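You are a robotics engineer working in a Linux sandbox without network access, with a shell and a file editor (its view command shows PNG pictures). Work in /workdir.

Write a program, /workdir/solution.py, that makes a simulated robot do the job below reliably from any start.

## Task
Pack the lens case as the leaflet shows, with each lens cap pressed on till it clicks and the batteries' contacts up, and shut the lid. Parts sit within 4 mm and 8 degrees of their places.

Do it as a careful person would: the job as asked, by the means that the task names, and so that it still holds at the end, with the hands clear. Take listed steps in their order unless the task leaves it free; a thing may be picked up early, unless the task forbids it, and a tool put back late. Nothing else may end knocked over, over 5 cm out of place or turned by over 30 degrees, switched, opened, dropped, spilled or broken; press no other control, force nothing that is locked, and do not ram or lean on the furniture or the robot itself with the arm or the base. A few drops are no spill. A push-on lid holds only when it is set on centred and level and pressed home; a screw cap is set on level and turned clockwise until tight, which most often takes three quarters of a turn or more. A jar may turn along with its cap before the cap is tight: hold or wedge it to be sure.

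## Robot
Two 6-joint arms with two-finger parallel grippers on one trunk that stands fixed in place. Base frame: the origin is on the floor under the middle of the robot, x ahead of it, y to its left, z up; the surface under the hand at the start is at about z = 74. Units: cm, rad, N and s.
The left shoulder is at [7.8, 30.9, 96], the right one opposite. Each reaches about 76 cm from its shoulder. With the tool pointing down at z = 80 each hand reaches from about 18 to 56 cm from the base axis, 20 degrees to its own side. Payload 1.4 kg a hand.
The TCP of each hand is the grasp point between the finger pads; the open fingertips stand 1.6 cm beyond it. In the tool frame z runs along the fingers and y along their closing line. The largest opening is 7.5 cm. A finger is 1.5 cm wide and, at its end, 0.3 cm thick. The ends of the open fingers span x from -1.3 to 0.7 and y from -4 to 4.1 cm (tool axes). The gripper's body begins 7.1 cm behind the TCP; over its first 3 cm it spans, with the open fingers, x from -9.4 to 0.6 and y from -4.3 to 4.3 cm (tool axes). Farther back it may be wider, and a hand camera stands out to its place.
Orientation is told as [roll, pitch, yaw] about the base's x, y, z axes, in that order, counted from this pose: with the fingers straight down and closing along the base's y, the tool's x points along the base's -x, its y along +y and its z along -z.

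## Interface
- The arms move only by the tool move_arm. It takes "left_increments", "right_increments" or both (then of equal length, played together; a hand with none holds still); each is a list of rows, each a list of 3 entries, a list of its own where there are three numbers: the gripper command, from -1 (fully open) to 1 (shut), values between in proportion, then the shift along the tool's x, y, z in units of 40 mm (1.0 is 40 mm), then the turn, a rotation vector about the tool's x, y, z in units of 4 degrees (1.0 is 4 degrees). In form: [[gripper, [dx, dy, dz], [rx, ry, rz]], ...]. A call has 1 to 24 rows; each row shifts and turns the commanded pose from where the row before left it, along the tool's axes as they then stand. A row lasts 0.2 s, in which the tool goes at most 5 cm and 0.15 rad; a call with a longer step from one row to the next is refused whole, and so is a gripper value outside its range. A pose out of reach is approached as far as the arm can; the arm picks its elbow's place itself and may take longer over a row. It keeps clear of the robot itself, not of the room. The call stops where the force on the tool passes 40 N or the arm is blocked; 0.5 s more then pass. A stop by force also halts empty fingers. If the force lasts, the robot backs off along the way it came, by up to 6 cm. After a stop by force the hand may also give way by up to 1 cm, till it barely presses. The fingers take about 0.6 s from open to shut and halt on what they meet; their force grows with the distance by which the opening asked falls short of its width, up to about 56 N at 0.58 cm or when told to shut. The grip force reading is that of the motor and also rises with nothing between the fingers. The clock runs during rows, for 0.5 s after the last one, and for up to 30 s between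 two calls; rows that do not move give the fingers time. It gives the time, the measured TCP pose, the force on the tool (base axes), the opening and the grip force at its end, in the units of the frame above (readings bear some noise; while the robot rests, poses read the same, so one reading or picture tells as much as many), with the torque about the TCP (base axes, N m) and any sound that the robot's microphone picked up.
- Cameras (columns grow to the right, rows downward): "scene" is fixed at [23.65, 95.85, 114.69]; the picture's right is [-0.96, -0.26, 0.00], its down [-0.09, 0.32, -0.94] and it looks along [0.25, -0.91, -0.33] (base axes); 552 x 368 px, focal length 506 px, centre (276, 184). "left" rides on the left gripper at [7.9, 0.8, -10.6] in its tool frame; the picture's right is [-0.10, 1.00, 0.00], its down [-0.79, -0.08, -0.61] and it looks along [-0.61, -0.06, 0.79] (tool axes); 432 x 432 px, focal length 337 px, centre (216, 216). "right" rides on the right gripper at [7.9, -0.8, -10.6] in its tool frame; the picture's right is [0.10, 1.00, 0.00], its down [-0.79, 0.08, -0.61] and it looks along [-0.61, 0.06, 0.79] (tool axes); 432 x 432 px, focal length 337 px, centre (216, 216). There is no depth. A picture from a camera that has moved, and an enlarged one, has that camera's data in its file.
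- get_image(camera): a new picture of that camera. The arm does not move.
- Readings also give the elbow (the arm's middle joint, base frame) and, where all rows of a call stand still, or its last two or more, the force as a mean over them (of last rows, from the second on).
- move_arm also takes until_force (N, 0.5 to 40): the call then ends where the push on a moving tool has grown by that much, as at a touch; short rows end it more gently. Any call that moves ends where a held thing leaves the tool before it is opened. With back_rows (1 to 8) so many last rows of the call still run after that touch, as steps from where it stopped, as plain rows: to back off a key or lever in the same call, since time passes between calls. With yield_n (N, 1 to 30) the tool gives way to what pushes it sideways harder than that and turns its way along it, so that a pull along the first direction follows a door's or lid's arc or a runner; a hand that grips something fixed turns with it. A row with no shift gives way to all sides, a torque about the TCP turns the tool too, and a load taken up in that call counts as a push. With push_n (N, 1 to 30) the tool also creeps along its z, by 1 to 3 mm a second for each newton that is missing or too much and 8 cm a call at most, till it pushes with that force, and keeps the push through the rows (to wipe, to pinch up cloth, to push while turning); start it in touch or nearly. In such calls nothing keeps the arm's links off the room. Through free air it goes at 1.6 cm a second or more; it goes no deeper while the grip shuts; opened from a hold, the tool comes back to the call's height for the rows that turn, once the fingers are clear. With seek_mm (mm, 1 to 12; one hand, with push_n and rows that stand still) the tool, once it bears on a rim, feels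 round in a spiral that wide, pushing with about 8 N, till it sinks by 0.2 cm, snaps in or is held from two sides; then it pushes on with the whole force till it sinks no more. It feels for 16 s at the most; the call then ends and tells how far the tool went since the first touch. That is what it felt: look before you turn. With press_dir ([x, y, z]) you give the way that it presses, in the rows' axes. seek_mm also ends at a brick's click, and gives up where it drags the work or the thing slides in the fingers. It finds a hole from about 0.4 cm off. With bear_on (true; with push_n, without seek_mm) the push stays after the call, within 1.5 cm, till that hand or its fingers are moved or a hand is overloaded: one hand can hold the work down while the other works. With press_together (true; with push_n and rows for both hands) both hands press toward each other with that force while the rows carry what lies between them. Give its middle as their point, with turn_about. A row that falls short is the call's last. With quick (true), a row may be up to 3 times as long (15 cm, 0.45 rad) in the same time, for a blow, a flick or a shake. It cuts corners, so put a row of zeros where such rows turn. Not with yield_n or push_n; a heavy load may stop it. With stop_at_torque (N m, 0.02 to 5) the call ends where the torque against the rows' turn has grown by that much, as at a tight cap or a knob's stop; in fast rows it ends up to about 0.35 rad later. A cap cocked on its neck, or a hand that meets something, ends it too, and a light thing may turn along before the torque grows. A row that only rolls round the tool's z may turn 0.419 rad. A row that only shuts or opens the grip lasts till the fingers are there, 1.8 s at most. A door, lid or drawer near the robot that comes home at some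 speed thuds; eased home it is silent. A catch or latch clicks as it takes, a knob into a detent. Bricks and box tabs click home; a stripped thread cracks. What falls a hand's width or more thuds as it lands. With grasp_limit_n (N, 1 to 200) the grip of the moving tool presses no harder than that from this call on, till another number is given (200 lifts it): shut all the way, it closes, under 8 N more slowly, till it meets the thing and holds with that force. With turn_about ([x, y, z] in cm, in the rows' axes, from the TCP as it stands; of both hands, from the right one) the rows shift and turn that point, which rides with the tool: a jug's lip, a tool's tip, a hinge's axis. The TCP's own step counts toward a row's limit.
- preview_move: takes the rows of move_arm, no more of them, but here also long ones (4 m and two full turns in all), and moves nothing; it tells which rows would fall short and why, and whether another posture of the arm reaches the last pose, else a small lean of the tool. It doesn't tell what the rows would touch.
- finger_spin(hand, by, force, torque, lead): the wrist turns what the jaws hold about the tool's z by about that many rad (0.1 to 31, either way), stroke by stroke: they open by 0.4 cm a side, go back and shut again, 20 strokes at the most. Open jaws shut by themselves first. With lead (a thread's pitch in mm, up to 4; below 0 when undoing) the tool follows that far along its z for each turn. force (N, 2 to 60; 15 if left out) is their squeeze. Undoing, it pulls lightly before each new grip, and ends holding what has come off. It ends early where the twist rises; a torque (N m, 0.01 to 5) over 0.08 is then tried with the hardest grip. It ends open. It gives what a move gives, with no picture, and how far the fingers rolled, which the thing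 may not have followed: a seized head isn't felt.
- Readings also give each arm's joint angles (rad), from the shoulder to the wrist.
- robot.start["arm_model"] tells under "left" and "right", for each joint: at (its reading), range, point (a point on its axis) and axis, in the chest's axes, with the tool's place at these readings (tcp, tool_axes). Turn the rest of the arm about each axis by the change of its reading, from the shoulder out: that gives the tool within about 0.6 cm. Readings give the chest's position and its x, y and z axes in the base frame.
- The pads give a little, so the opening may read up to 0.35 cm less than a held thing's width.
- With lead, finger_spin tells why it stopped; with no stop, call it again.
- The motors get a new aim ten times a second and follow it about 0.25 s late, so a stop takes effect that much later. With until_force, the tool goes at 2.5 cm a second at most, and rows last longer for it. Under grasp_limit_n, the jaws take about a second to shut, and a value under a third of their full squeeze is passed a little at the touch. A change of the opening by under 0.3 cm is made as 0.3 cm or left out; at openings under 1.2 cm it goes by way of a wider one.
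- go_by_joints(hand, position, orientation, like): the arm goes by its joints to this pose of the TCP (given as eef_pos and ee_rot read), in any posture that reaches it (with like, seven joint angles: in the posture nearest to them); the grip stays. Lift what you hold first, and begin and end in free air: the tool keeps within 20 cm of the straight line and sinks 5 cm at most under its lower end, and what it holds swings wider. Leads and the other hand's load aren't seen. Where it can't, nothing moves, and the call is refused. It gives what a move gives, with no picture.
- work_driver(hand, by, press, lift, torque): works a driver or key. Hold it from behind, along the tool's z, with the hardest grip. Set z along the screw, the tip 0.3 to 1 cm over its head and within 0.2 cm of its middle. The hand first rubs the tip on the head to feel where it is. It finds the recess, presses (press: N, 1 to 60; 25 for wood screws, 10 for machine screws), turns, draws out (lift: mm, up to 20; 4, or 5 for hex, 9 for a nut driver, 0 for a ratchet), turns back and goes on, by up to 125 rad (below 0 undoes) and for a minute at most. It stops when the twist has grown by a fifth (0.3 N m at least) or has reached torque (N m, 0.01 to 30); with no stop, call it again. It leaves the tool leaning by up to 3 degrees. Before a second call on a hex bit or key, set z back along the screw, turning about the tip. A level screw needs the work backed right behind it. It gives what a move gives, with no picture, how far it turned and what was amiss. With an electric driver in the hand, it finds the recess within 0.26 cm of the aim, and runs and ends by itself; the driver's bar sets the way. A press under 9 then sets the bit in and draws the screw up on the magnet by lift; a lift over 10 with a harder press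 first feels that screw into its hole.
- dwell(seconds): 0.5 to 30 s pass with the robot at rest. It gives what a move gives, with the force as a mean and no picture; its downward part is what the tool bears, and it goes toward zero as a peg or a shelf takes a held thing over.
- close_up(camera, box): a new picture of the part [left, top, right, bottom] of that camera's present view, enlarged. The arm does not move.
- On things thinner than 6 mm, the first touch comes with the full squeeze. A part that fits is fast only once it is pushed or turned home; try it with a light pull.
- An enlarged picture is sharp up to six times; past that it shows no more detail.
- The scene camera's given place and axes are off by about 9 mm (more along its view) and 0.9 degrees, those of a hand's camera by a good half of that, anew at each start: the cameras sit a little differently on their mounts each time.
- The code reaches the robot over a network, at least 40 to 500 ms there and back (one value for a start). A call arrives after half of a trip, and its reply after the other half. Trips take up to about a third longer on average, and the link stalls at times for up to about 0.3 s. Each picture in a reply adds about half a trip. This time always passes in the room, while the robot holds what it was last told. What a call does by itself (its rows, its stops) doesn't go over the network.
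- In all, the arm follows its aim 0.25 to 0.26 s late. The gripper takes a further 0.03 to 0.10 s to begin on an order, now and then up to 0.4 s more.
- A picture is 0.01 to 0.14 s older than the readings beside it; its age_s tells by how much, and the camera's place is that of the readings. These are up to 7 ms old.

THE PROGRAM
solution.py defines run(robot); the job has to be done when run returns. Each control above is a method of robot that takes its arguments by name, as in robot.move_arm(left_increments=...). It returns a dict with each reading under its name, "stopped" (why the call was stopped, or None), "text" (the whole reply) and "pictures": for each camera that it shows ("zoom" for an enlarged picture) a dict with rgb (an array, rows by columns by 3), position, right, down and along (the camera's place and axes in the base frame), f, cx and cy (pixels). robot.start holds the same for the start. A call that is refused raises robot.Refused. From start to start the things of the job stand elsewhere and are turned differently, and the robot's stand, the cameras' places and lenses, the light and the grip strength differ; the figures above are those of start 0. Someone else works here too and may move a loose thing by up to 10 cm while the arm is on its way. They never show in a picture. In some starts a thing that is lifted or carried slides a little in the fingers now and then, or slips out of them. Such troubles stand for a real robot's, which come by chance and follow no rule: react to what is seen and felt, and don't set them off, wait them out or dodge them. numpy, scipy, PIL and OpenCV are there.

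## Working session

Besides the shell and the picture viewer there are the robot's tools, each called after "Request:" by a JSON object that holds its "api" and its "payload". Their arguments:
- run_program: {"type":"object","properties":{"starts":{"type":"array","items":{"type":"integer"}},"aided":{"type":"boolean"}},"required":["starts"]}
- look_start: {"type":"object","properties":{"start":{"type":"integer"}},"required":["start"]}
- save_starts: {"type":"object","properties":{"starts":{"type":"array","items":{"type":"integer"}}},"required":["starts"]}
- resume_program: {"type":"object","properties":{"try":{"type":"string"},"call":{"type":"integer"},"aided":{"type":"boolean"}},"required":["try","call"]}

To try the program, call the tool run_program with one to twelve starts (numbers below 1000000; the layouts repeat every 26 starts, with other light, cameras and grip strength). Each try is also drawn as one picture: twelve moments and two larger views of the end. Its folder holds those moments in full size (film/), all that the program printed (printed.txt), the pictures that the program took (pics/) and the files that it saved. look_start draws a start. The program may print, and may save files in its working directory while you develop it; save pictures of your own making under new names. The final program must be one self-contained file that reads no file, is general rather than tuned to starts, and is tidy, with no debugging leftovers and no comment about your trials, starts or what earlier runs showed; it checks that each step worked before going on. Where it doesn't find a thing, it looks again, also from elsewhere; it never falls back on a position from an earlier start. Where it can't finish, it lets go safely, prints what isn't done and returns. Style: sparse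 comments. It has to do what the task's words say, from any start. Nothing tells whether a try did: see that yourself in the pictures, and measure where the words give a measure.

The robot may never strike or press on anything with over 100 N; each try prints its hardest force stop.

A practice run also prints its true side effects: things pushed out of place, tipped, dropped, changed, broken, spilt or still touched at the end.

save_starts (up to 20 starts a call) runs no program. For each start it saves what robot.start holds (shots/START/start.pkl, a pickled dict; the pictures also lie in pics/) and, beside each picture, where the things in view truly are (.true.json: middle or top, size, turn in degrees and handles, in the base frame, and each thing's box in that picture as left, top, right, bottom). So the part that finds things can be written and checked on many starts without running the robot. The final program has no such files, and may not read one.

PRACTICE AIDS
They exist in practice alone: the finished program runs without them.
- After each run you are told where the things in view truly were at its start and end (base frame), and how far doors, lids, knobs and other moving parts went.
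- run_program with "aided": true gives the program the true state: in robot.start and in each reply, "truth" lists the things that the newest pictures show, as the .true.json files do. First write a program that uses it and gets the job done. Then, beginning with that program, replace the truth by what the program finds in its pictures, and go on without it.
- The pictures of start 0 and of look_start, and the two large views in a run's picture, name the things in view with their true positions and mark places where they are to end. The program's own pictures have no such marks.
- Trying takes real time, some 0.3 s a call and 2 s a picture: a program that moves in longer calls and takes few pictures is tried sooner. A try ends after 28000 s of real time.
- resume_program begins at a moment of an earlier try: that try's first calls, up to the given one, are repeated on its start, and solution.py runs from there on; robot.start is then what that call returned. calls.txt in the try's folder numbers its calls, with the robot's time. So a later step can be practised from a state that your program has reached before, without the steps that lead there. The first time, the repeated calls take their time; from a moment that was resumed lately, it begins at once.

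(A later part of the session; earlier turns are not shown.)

View /workdir/view/a.png

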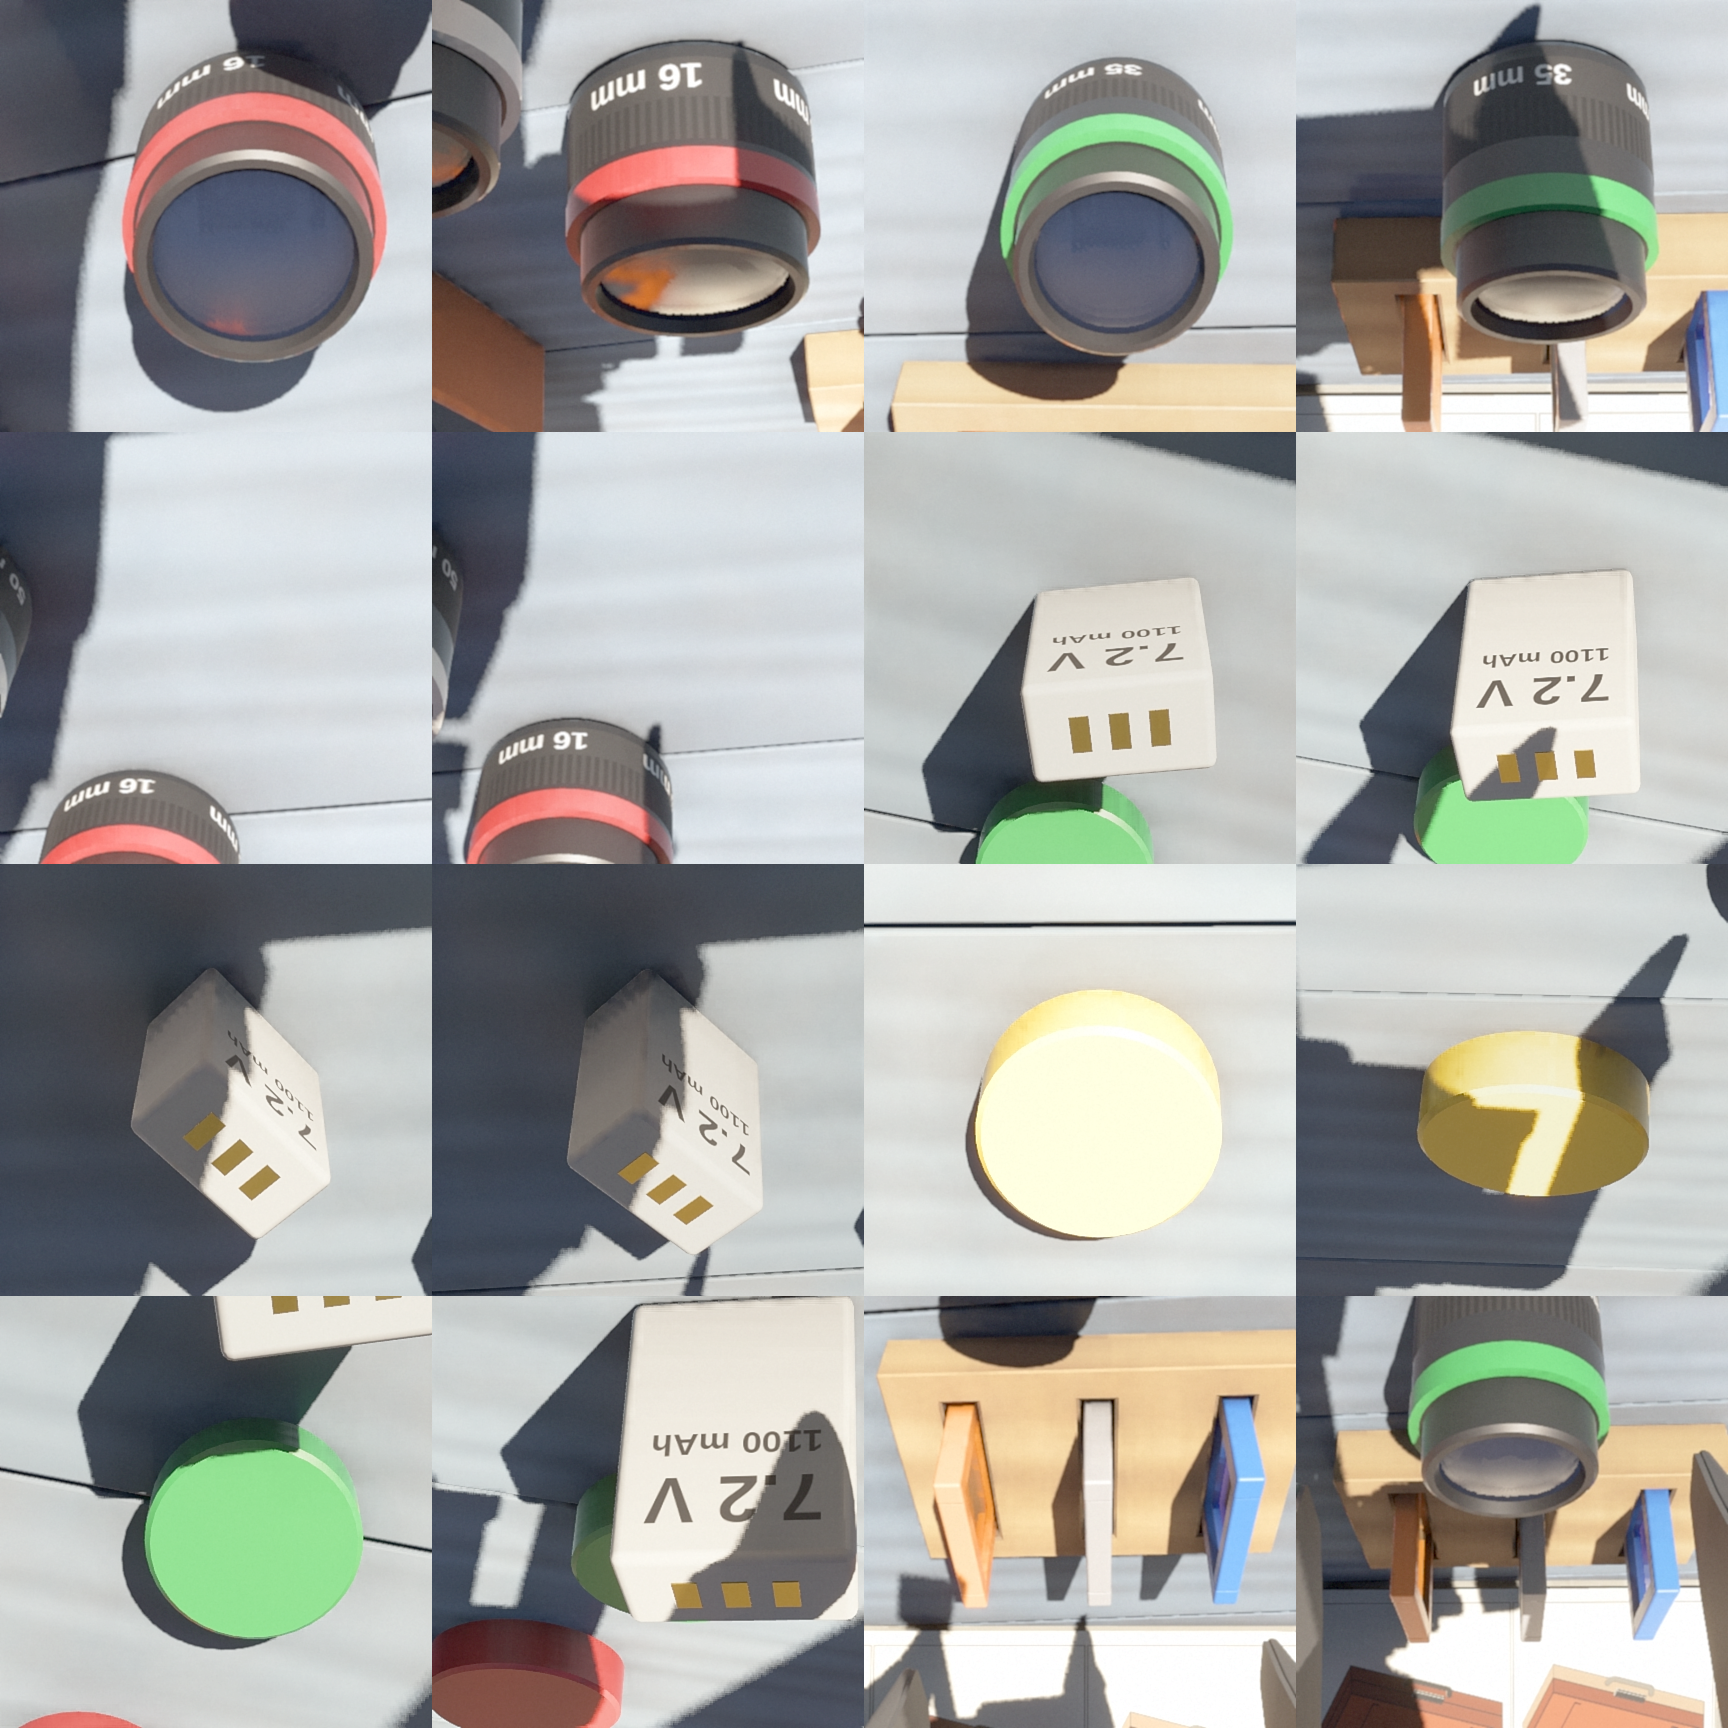

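```bash
cd /workdir; ls; ls dev runs view | head -150; cat dev/kin.py; cat dev/mot.py; cat dev/common.py
```

```text
dev
pics
runs
shots
solution.py
start0
view
dev:
__pycache__
ba.py
common.py
kin.py
mot.py
t1.py
t2.py
t3.py
t4.py
t5.py
tab.py

runs:
002_start1
004_start17
005_start0
006_start22
007_start21
008_start22
009_start0
009_start1
009_start10
009_start11
009_start2
009_start3
009_start4
009_start5
009_start6
009_start7
009_start8
009_start9
010_start21

view:
a.png
lay1.png
lay2.png
ortho.npy
sc1.png
sc2.png
sc3.png
import numpy as np
from scipy.spatial.transform import Rotation as Rot
DOWN=np.diag([-1.,1.,-1.])
def rv(v): return Rot.from_rotvec(v).as_matrix()
def logR(R): return Rot.from_matrix(R).as_rotvec()
def Rz(a): return rv([0,0,a])
def rpy2R(r): return Rot.from_euler('xyz',r).as_matrix()@DOWN
def R2rpy(R): return Rot.from_matrix(R@DOWN).as_euler('xyz')
BASE={'left':np.array([6.,30.,96.]),'right':np.array([6.,-30.,96.])}
L1,L2,L3,L4,OFF,BEND=26.4,25.23,7.41,16.64,4.4,0.240
LO=np.array([-2.5,-1.53,0.035,-1.535,-1.53,-2.059]); HI=np.array([2.5,2.05,3.05,1.535,1.53,2.059])
def fk(hand,q):
    # q: heading, shoulder, elbow, pitch, side, roll
    H=Rz(q[0]); Ry=lambda a: rv([0,a,0])
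    S=BASE[hand]+H@[2,0,0]
    E=S+H@Ry(q[1])@[0,0,L1]
    W=E+H@Ry(q[1]+q[2]-BEND)@[0,0,L2]
    R4=H@Ry(q[1]+q[2]+q[3])
    J=W+R4@[0,0,L3]
    R=R4@rv([q[4],0,0])@Rz(q[5])
    return J+R@[OFF,0,L4],R,(S,E,W,J)
def ik(hand,p,R):
    J=p-R@[OFF,0,L4]-BASE[hand]
    h=np.arctan2(J[1],J[0]); M=Rz(-h)@R
    side=-np.arcsin(np.clip(M[1,2],-1,1)); pitch=np.arctan2(M[0,2],M[2,2])%(2*np.pi)
    roll=np.arctan2(M[1,0],M[1,1])
    r=np.hypot(J[0],J[1])-2-L3*np.sin(pitch); z=J[2]-L3*np.cos(pitch)
    c=(r*r+z*z-L1*L1-L2*L2)/(2*L1*L2)
    if abs(c)>1: return None
    e=np.arccos(c); s=np.arctan2(r,z)-np.arctan2(L2*np.sin(e),L1+L2*np.cos(e))
    return np.array([h,s,e+BEND,pitch-s-e-BEND,side,roll])
def reading_q(hand,a):
    a=np.array(a)
    if hand=='left': return np.array([-a[0],a[1],a[3],a[4],-(a[5]-np.pi/2),-a[6]])
    return np.array([a[0],a[1],a[3],a[4],a[5]-np.pi/2,a[6]])
def ok(q,m=0.05): return q is not None and np.all(q>LO+m) and np.all(q<HI-m) and q[2]>BEND+0.25
def orient(yaw,tilt=0,az=0):
    # tool z leans by tilt toward azimuth az
    return rv(tilt*np.array([np.sin(az),-np.cos(az),0]))@Rz(yaw)@DOWN
if __name__=='__main__':
    import sys; sys.path.insert(0,'dev')
    from common import *
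    for s in range(6):
        d,_=load(s)
        for h in('left','right'):
            q=reading_q(h,d[h+'_joint angles']); p,R,_=fk(h,q)
            q2=ik(h,np.array(d[h+'_eef_pos']),rpy2R(d[h+'_ee_rot']))
            print(h,np.round(p-d[h+'_eef_pos'],2),np.round(logR(R.T@rpy2R(d[h+'_ee_rot'])),4),np.round(q2-q,3))
import numpy as np, pickle, time
from kin import *
class Bot:
    def __init__(s,robot):
        s.r=robot; s.last=robot.start; s.g={'left':-1.,'right':-1.}; s.log=[]
    def pose(s,h): return np.array(s.last[h+'_eef_pos']),rpy2R(s.last[h+'_ee_rot'])
    def call(s,name,**k):
        r=getattr(s.r,name)(**k)
        if 't' in r: s.last=r
        return r
    def path(s,h,poses,step=2.5,turn=0.12,hold=1,**k):
        p,R=s.pose(h); rows=[]
        for P,Q in poses:
            P=np.array(P,float); w=logR(R.T@Q)
            n=max(1,int(np.ceil(max(np.linalg.norm(P-p)/step,np.linalg.norm(w)/turn))))
            for i in range(n):
                rows.append([s.g[h],list((R@rv(w*i/n)).T@(P-p)/n/4),list(np.degrees(w)/n/4)])
            p,R=P,Q
        rows+=[[s.g[h],[0,0,0],[0,0,0]]]*hold
        for i in range(0,len(rows),24):
            r=s.call('move_arm',**{h+'_increments':rows[i:i+24]},**k)
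            if r['stopped']: print('STOP',r['stopped']); break
        return r
    def go(s,h,p,R,**k): return s.path(h,[(p,R)],**k)
    def goj(s,h,p,R,**k):
        q0=ik(h,*s.pose(h)); q1=ik(h,np.array(p,float),R)
        n=max(1,int(np.abs(q1-q0).max()/0.1)+1)
        return s.path(h,[fk(h,q0+(q1-q0)*(i+1)/n)[:2] for i in range(n)],step=4,turn=0.145,**k)
    def grip(s,h,g,n=3,**k):
        s.g[h]=g; return s.call('move_arm',**{h+'_increments':[[g,[0,0,0],[0,0,0]]]*n},**k)
    def shot(s,h,box=None,tag=''):
        r=s.r.get_image(camera=h) if box is None else s.r.close_up(camera=h,box=box)
        p=r['pictures'][h if box is None else 'zoom']
        s.log.append(dict(cam=h,tag=tag,pic=p,read={k:v for k,v in s.last.items() if k not in('pictures','text','arm_model')},truth=r.get('truth')))
        return p
    def save(s,fn='log.pkl'): pickle.dump(s.log,open(fn,'wb'))
import json,pickle,glob,os
import numpy as np, cv2
def load(s):
    d=pickle.load(open(f'/workdir/shots/{s}/start.pkl','rb'))
    th={}
    for c in ['scene','left','right']:
        for t in json.load(open(f'/workdir/shots/{s}/pics/000_{c}.true.json'))['things']:
            th[(t['name'],tuple(t['centre']))]=t
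    return d,list(th.values())
def sheet(ims,cols,fn,labels=None):
    h=max(i.shape[0] for i in ims); w=max(i.shape[1] for i in ims)
    rows=(len(ims)+cols-1)//cols
    S=np.zeros((rows*h,cols*w,3),np.uint8)
    for k,i in enumerate(ims):
        i=np.ascontiguousarray(i).copy()
        if labels: cv2.putText(i,str(labels[k]),(4,18),0,0.6,(255,0,255),2)
        S[k//cols*h:k//cols*h+i.shape[0],k%cols*w:k%cols*w+i.shape[1]]=i
    cv2.imwrite(fn,S[...,::-1])
def camR(p):
    R=np.array([p['right'],p['down'],p['along']],float).T
    u,_,v=np.linalg.svd(R); return u@v
def proj(p,X,R=None,t=None):
    R=camR(p) if R is None else R; t=np.array(p['position']) if t is None else t
    c=(np.asarray(X)-t)@R
    return c[...,:2]/c[...,2:]*p['f']+[p['cx'],p['cy']]
def loadpic(fn):
    p=json.load(open(fn.replace('.png','.json'))); p['rgb']=cv2.imread(fn)[...,::-1].copy(); return p
def rect(p,c,yaw,z,ext=(18,13),s=20,R=None,t=None):
    u,v=np.meshgrid(np.arange(-ext[0]*s,ext[0]*s)/s,-np.arange(-ext[1]*s,ext[1]*s)/s)
    X=np.stack([c[0]+u*np.cos(yaw)-v*np.sin(yaw),c[1]+u*np.sin(yaw)+v*np.cos(yaw),u*0+z],-1)
    m=(proj(p,X,R,t)-0.5).astype(np.float32)
    return cv2.remap(p['rgb'],m[...,0],m[...,1],cv2.INTER_CUBIC)
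```

```bash
cd /workdir; cat dev/ba.py; cat dev/t3.py; cat solution.py
```

```text
import sys; sys.path.insert(0,'dev')
from common import *
from kin import *
from scipy.optimize import least_squares
from scipy.sparse import lil_matrix
from scipy.ndimage import map_coordinates
names=['wl_u0','wl_du','wl_v','wl_dv','wl_w','wl_h','sl_u0','sl_du','sl_v','sl_w','sl_h','in_u','in_v0','in_v1','in_z','out_v0','out_v1','out_z']
D0=np.array([-10.5,7.3,0.55,0,2.6,0.7,-11.4,4.05,-7.4,2.2,0.9,15.1,-8.2,8.2,0,-8.6,8.6,0.])
COL=np.array([[1,-.2,-.2],[1,.8,-.4],[-.3,1,.1],[1,1,1],[1,.5,-.2],[0,.4,1],[1,1,1],[1,.1,-.5]],float)
def seg(a,b,n,m=0.12):
    a,b=np.array(a,float),np.array(b,float);L=np.linalg.norm(b-a);t=(b-a)/L
    return a+np.linspace(m,L-m,n)[:,None]*t,np.tile(t,(n,1))
def model(D):
    d=dict(zip(names,D));X=[];T=[];C=[]
    def box(u0,u1,v0,v1,z,nu,nv,c,flip=1):
        P=[(u0,v0,z),(u1,v0,z),(u1,v1,z),(u0,v1,z)]
        for i in range(4):
            x,t=seg(P[i],P[(i+1)%4],nv if i%2 else nu,0.2);X.append(x);T.append(t*flip);C.extend([c]*len(x))
    for i in range(4):
        u=d['wl_u0']+i*d['wl_du'];v=d['wl_v']+i*d['wl_dv'];box(u-d['wl_w']/2,u+d['wl_w']/2,v-d['wl_h']/2,v+d['wl_h']/2,0,8,3,i)
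    for i in range(3):
        u=d['sl_u0']+i*d['sl_du'];v=d['sl_v'];box(u-d['sl_w']/2,u+d['sl_w']/2,v-d['sl_h']/2,v+d['sl_h']/2,0,7,3,4+i)
    box(-d['in_u'],d['in_u'],d['in_v0'],d['in_v1'],d['in_z'],40,24,7,-1)
    return np.vstack(X),np.vstack(T),np.array(C)
def logim(rgb): return cv2.GaussianBlur(np.log(rgb.astype(np.float32)+12),(0,0),0.7)
def edges(p,Lg,R,t,X,T,C,rng):
    a=proj(p,X,R,t);n=np.cross([0,0,1],T);b=proj(p,X+0.01*T,R,t)-a;b/=np.linalg.norm(b,axis=1)[:,None]
    N=np.c_[-b[:,1],b[:,0]];N*=np.sign(((proj(p,X+0.01*n,R,t)-a)*N).sum(1))[:,None]
    s=np.arange(-rng,rng+.01,0.5);P=(a[:,None]+s[None,:,None]*N[:,None]-0.5).astype(np.float32)
    V=cv2.remap(Lg,P[...,0],P[...,1],cv2.INTER_LINEAR,borderValue=(np.nan,)*3)
    c=COL[C]/np.linalg.norm(COL[C],axis=1)[:,None]
    G=V[:,2:]-V[:,:-2];g=np.nan_to_num((G*c[:,None]).sum(2));mag=np.nan_to_num(np.linalg.norm(G,axis=2))
    g2=np.where(g>0.6*mag,g,0)
    k=g2[:,1:-1].argmax(1)+1;i=np.arange(len(k));y0,y1,y2=g[i,k-1],g[i,k],g[i,k+1]
    good=(g2[i,k]>0.06)&(y1>=y0)&(y1>=y2)&(((X-t)@R)[:,2]>3)
    off=s[k+1]+0.25*(y0-y2)/np.minimum(y0-2*y1+y2,-1e-6)
    return a+off[:,None]*N,N,good
def fitview(p,R,t,M,rngs=(6,4,3,2,2)):
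    X,T,C=M;Lg=logim(p['rgb']);R0,t0=R,t
    for rng in rngs:
        E,N,g=edges(p,Lg,R,t,X,T,C,rng)
        f=lambda x:np.r_[((proj(p,X[g],R0@rv(x[:3]),t0+x[3:])-E[g])*N[g]).sum(1),x[:3]*3,x[3:]*.1]
        r=least_squares(f,np.r_[logR(R0.T@R),t-t0],loss='cauchy',f_scale=rng/5);R,t=R0@rv(r.x[:3]),t0+r.x[3:]
    return R,t,E,N,g,r.fun[:-6]
def coarse(p,R,t,M):
    X,T,C=M;s=6;best=(-1,)
    for a in np.radians(np.arange(-6,6.1,1)):
        Ra=Rz(a);im=logim(rect(p,(0,0),0,0,(22,15),s,Ra@R,Ra@t));val=cv2.erode((im.min(2)>2.6).astype(np.uint8),np.ones((5,5)))
        gx=cv2.Sobel(im,cv2.CV_32F,1,0)/8;gy=-cv2.Sobel(im,cv2.CV_32F,0,1)/8
        sc=np.zeros((49,49));n=np.cross([0,0,1],T);c=COL[C]/np.linalg.norm(COL[C],axis=1)[:,None]
        for x,nn,cc in zip(X,n,c):
            u=int(round((22+x[0])*s));v=int(round((15-x[1])*s));sl=np.s_[v-24:v+25,u-24:u+25]
            sc+=np.clip((gx[sl]*nn[0]+gy[sl]*nn[1])@cc,-.08,.08)*val[sl]
        k=np.unravel_index(sc.argmax(),sc.shape)
        if sc.max()>best[0]: best=(sc.max(),Ra@R,Ra@t-[(k[1]-24)/s,-(k[0]-24)/s,0])
    return best[1:]
def caseframe(truth):
    c=[t for t in truth if t['name']=='lens case'][0];Rc=Rz(np.radians(c['yaw']));return Rc,np.array(c['centre'][:2]+[77.8])+Rc@[0,1.4,0]
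if __name__=='__main__':
    L=pickle.load(open(sys.argv[1]+'/log.pkl','rb'));Rc,oc=caseframe(sum([l['truth'] for l in L],[]))
    D=D0.copy();M=model(D);V=[]
    for l in L:
        p=l['pic'];R,t=coarse(p,Rc.T@camR(p),Rc.T@(p['position']-oc),M);V.append([p,R,t])
    for it in range(3):
        M=model(D);obs=[]
        for v in V:
            R,t,E,N,g,res=fitview(*v,M,(6,4,3,2) if it==0 else (3,2));v[1:]=R,t;obs.append((E,N,g))
        free=[i for i,n in enumerate(names) if n not in('in_u','in_v1') and not n.startswith('out')]
        def f(x):
            d=D.copy();d[free]=x[:len(free)];X=model(d)[0];o=[];y=x[len(free)+4:].reshape(-1,6)
            for i,((p,R,t),(E,N,g),z) in enumerate(zip(V,obs,y)):
                k1,df=x[len(free)+2*(i>=30):][:2]
                a=(proj(p,X[g],R@rv(z[:3]),t+z[3:])-216)/p['f'];a=a*(1+df+k1*(a**2).sum(1)[:,None])*p['f']+216
                o.append(((a-E[g])*N[g]).sum(1))
            return np.concatenate(o)
        n=[o[2].sum() for o in obs];S=lil_matrix((sum(n),len(free)+4+6*len(V)));S[:,:len(free)+4]=1
        for i,(a,b) in enumerate(zip(np.cumsum([0]+n),np.cumsum(n))):S[a:b,len(free)+4+6*i:len(free)+10+6*i]=1
        from scipy.optimize._numdiff import approx_derivative
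        x=np.r_[D[free],np.zeros(4+6*len(V))]
        for k in range(5):
            r=f(x);J=approx_derivative(f,x,sparsity=S).toarray();w=1/(1+(r/.4)**2);x-=np.linalg.solve(J.T@(J*w[:,None])+1e-6*np.eye(len(x)),J.T@(w*r))
        D[free]=x[:len(free)];print({k:round(float(v),3) for k,v in zip(names,D)},x[len(free):len(free)+4].round(4),np.median(np.abs(r)))
    pickle.dump((V,D,[o[2].sum() for o in obs]),open(sys.argv[1]+'/ba.pkl','wb'))
    ims=[]
    for k in [0,1,2,4,5,31]:
        p,R,t=V[k];im=rect(p,(0,0),0,0,(17,11),24,R,t)
        for x in model(D)[0]: cv2.circle(im,(int((17+x[0])*24*16),int((11-x[1])*24*16)),12,(0,255,255),-1,16,4)
        ims.append(im)
    sheet(ims,2,'view/a.png');print(n)
import sys; sys.path.insert(0,'dev')
from ba import *
np.set_printoptions(precision=2,suppress=True,linewidth=170)
run=sys.argv[1]
V,D,n=pickle.load(open(run+'/ba.pkl','rb'))
L=pickle.load(open(run+'/log.pkl','rb'));Rc,oc=caseframe(sum([l['truth'] for l in L],[]))
def jac(h,q):
    p,R,(S,E,W,J)=fk(h,q);H=Rz(q[0]);y=H[:,1]
    ax=np.array([[0,0,1],y,y,y,(H@rv([0,q[1]+q[2]+q[3],0]))[:,0],R[:,2]]);pt=np.array([BASE[h],S,E,W,J,J])
    return ax,pt,p,R
def grav(h,q):
    ax,pt,p,R=jac(h,q);S,E,W,J=pt[1:5]
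    ms=[(1.2,(S+E)/2,1),(1.0,(E+W)/2,2),(.4,(W+J)/2,3),(.4,J,4),(.6,J+R@[0,0,7],5)]
    return np.array([sum(np.cross((c-pt[j])/100,[0,0,-9.8*m])@ax[j] for m,c,k in ms if k>=j) for j in range(6)])
obs=[]
for k,(p,R,t) in enumerate(V):
    h=L[k]['cam'];rd=L[k]['read'];P,Q=np.array(rd[h+'_eef_pos']),rpy2R(rd[h+'_ee_rot'])
    q=ik(h,P,Q);obs.append((h,q,Q.T@camR(p),Q.T@(p['position']-P),R,t*0.9928,grav(h,q),np.sign(q-obs[-1][1]) if obs else q*0))
def res(x,mode):
    o=[]
    for h,q,Cr,Ct,R,t,g,sg in obs:
        y=x[3:].reshape(2,-1)[int(h=='left')]
        dq=np.radians(y[:6]+y[12:18]*g*(mode>0)+y[18:24]*sg*(mode>1)+y[24:30]*np.tanh(g/0.1)*(mode>2))
        P,Q,_=fk(h,q+dq);Rcam=Q@Cr@rv(np.radians(y[6:9]));tc=P+Q@(Ct+y[9:12])
        Rw=Rz(np.radians(x[2]))@Rc@R;tw=Rz(np.radians(x[2]))@Rc@t+oc+[x[0],x[1],0]
        tgt=t+R[:,2]*0-(R[:,2]-0.3*R[:,1])*t[2]/(R[:,2]-0.3*R[:,1])[2];c=R.T@(tgt-t)
        o.append(np.r_[(tw+Rw@c-tc-Rcam@c)*10,np.degrees(logR(Rw@Rcam.T))*4])
    return np.array(o)
for mode in range(4):
    r=least_squares(lambda x:np.r_[res(x,mode).ravel(),x[:2]*20,x[2]*3,x[3:]*0.3],np.zeros(63),loss='soft_l1')
    e=res(r.x,mode);print('mode',mode,'rms mm',e[:,:3].std(0),'deg',e[:,3:].std(0)/4,r.x[:3])
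    for y in r.x[3:].reshape(2,-1): print('  off',y[:6],'cam',y[6:12],'flex',y[12:18],'lash',y[18:24],y[24:])
print(np.array([o[6] for o in obs]).mean(0),np.array([o[6] for o in obs]).std(0),obs[0][2:4],obs[5][2:4])
import sys; sys.path.insert(0,'/workdir/dev')
from mot import *
from common import proj
def run(robot):
    b=Bot(robot); T=robot.start['truth']
    for h,sg in(('right',-1),('left',1)):
        p,R=b.pose(h); b.go(h,[p[0],p[1],101],R); b.goj(h,[25,sg*40,100],orient(0))
    for t in T:
        n=t['name']; c=np.array(t['centre'])
        if n in('lens case','lens case lid','orange filter','blue filter','grey filter'): continue
        h='left' if c[1]>0 else 'right'; az=np.arctan2(*(c-BASE[h])[1::-1])
        if abs(c[1])<22: continue
        for th,back,up in((0.0,3,12),(0.45,12,7.5)):
            R=orient(az,th,az); p=c+[-back*np.cos(az),-back*np.sin(az),up]
            if not ok(ik(h,p,R)): R=orient(az,0.3,az)
            if not ok(ik(h,p,R)): continue
            b.goj(h,p,R,hold=2); pic=b.shot(h,tag=n)
            u,v=proj(pic,c); w=(6 if 'rack' not in n else 10)*337/np.linalg.norm(c-pic['position'])*0.8
            b.shot(h,[int(np.clip(x,0,432)) for x in(u-w,v-w,u+w,v+w)],tag=n)
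    b.save()
```

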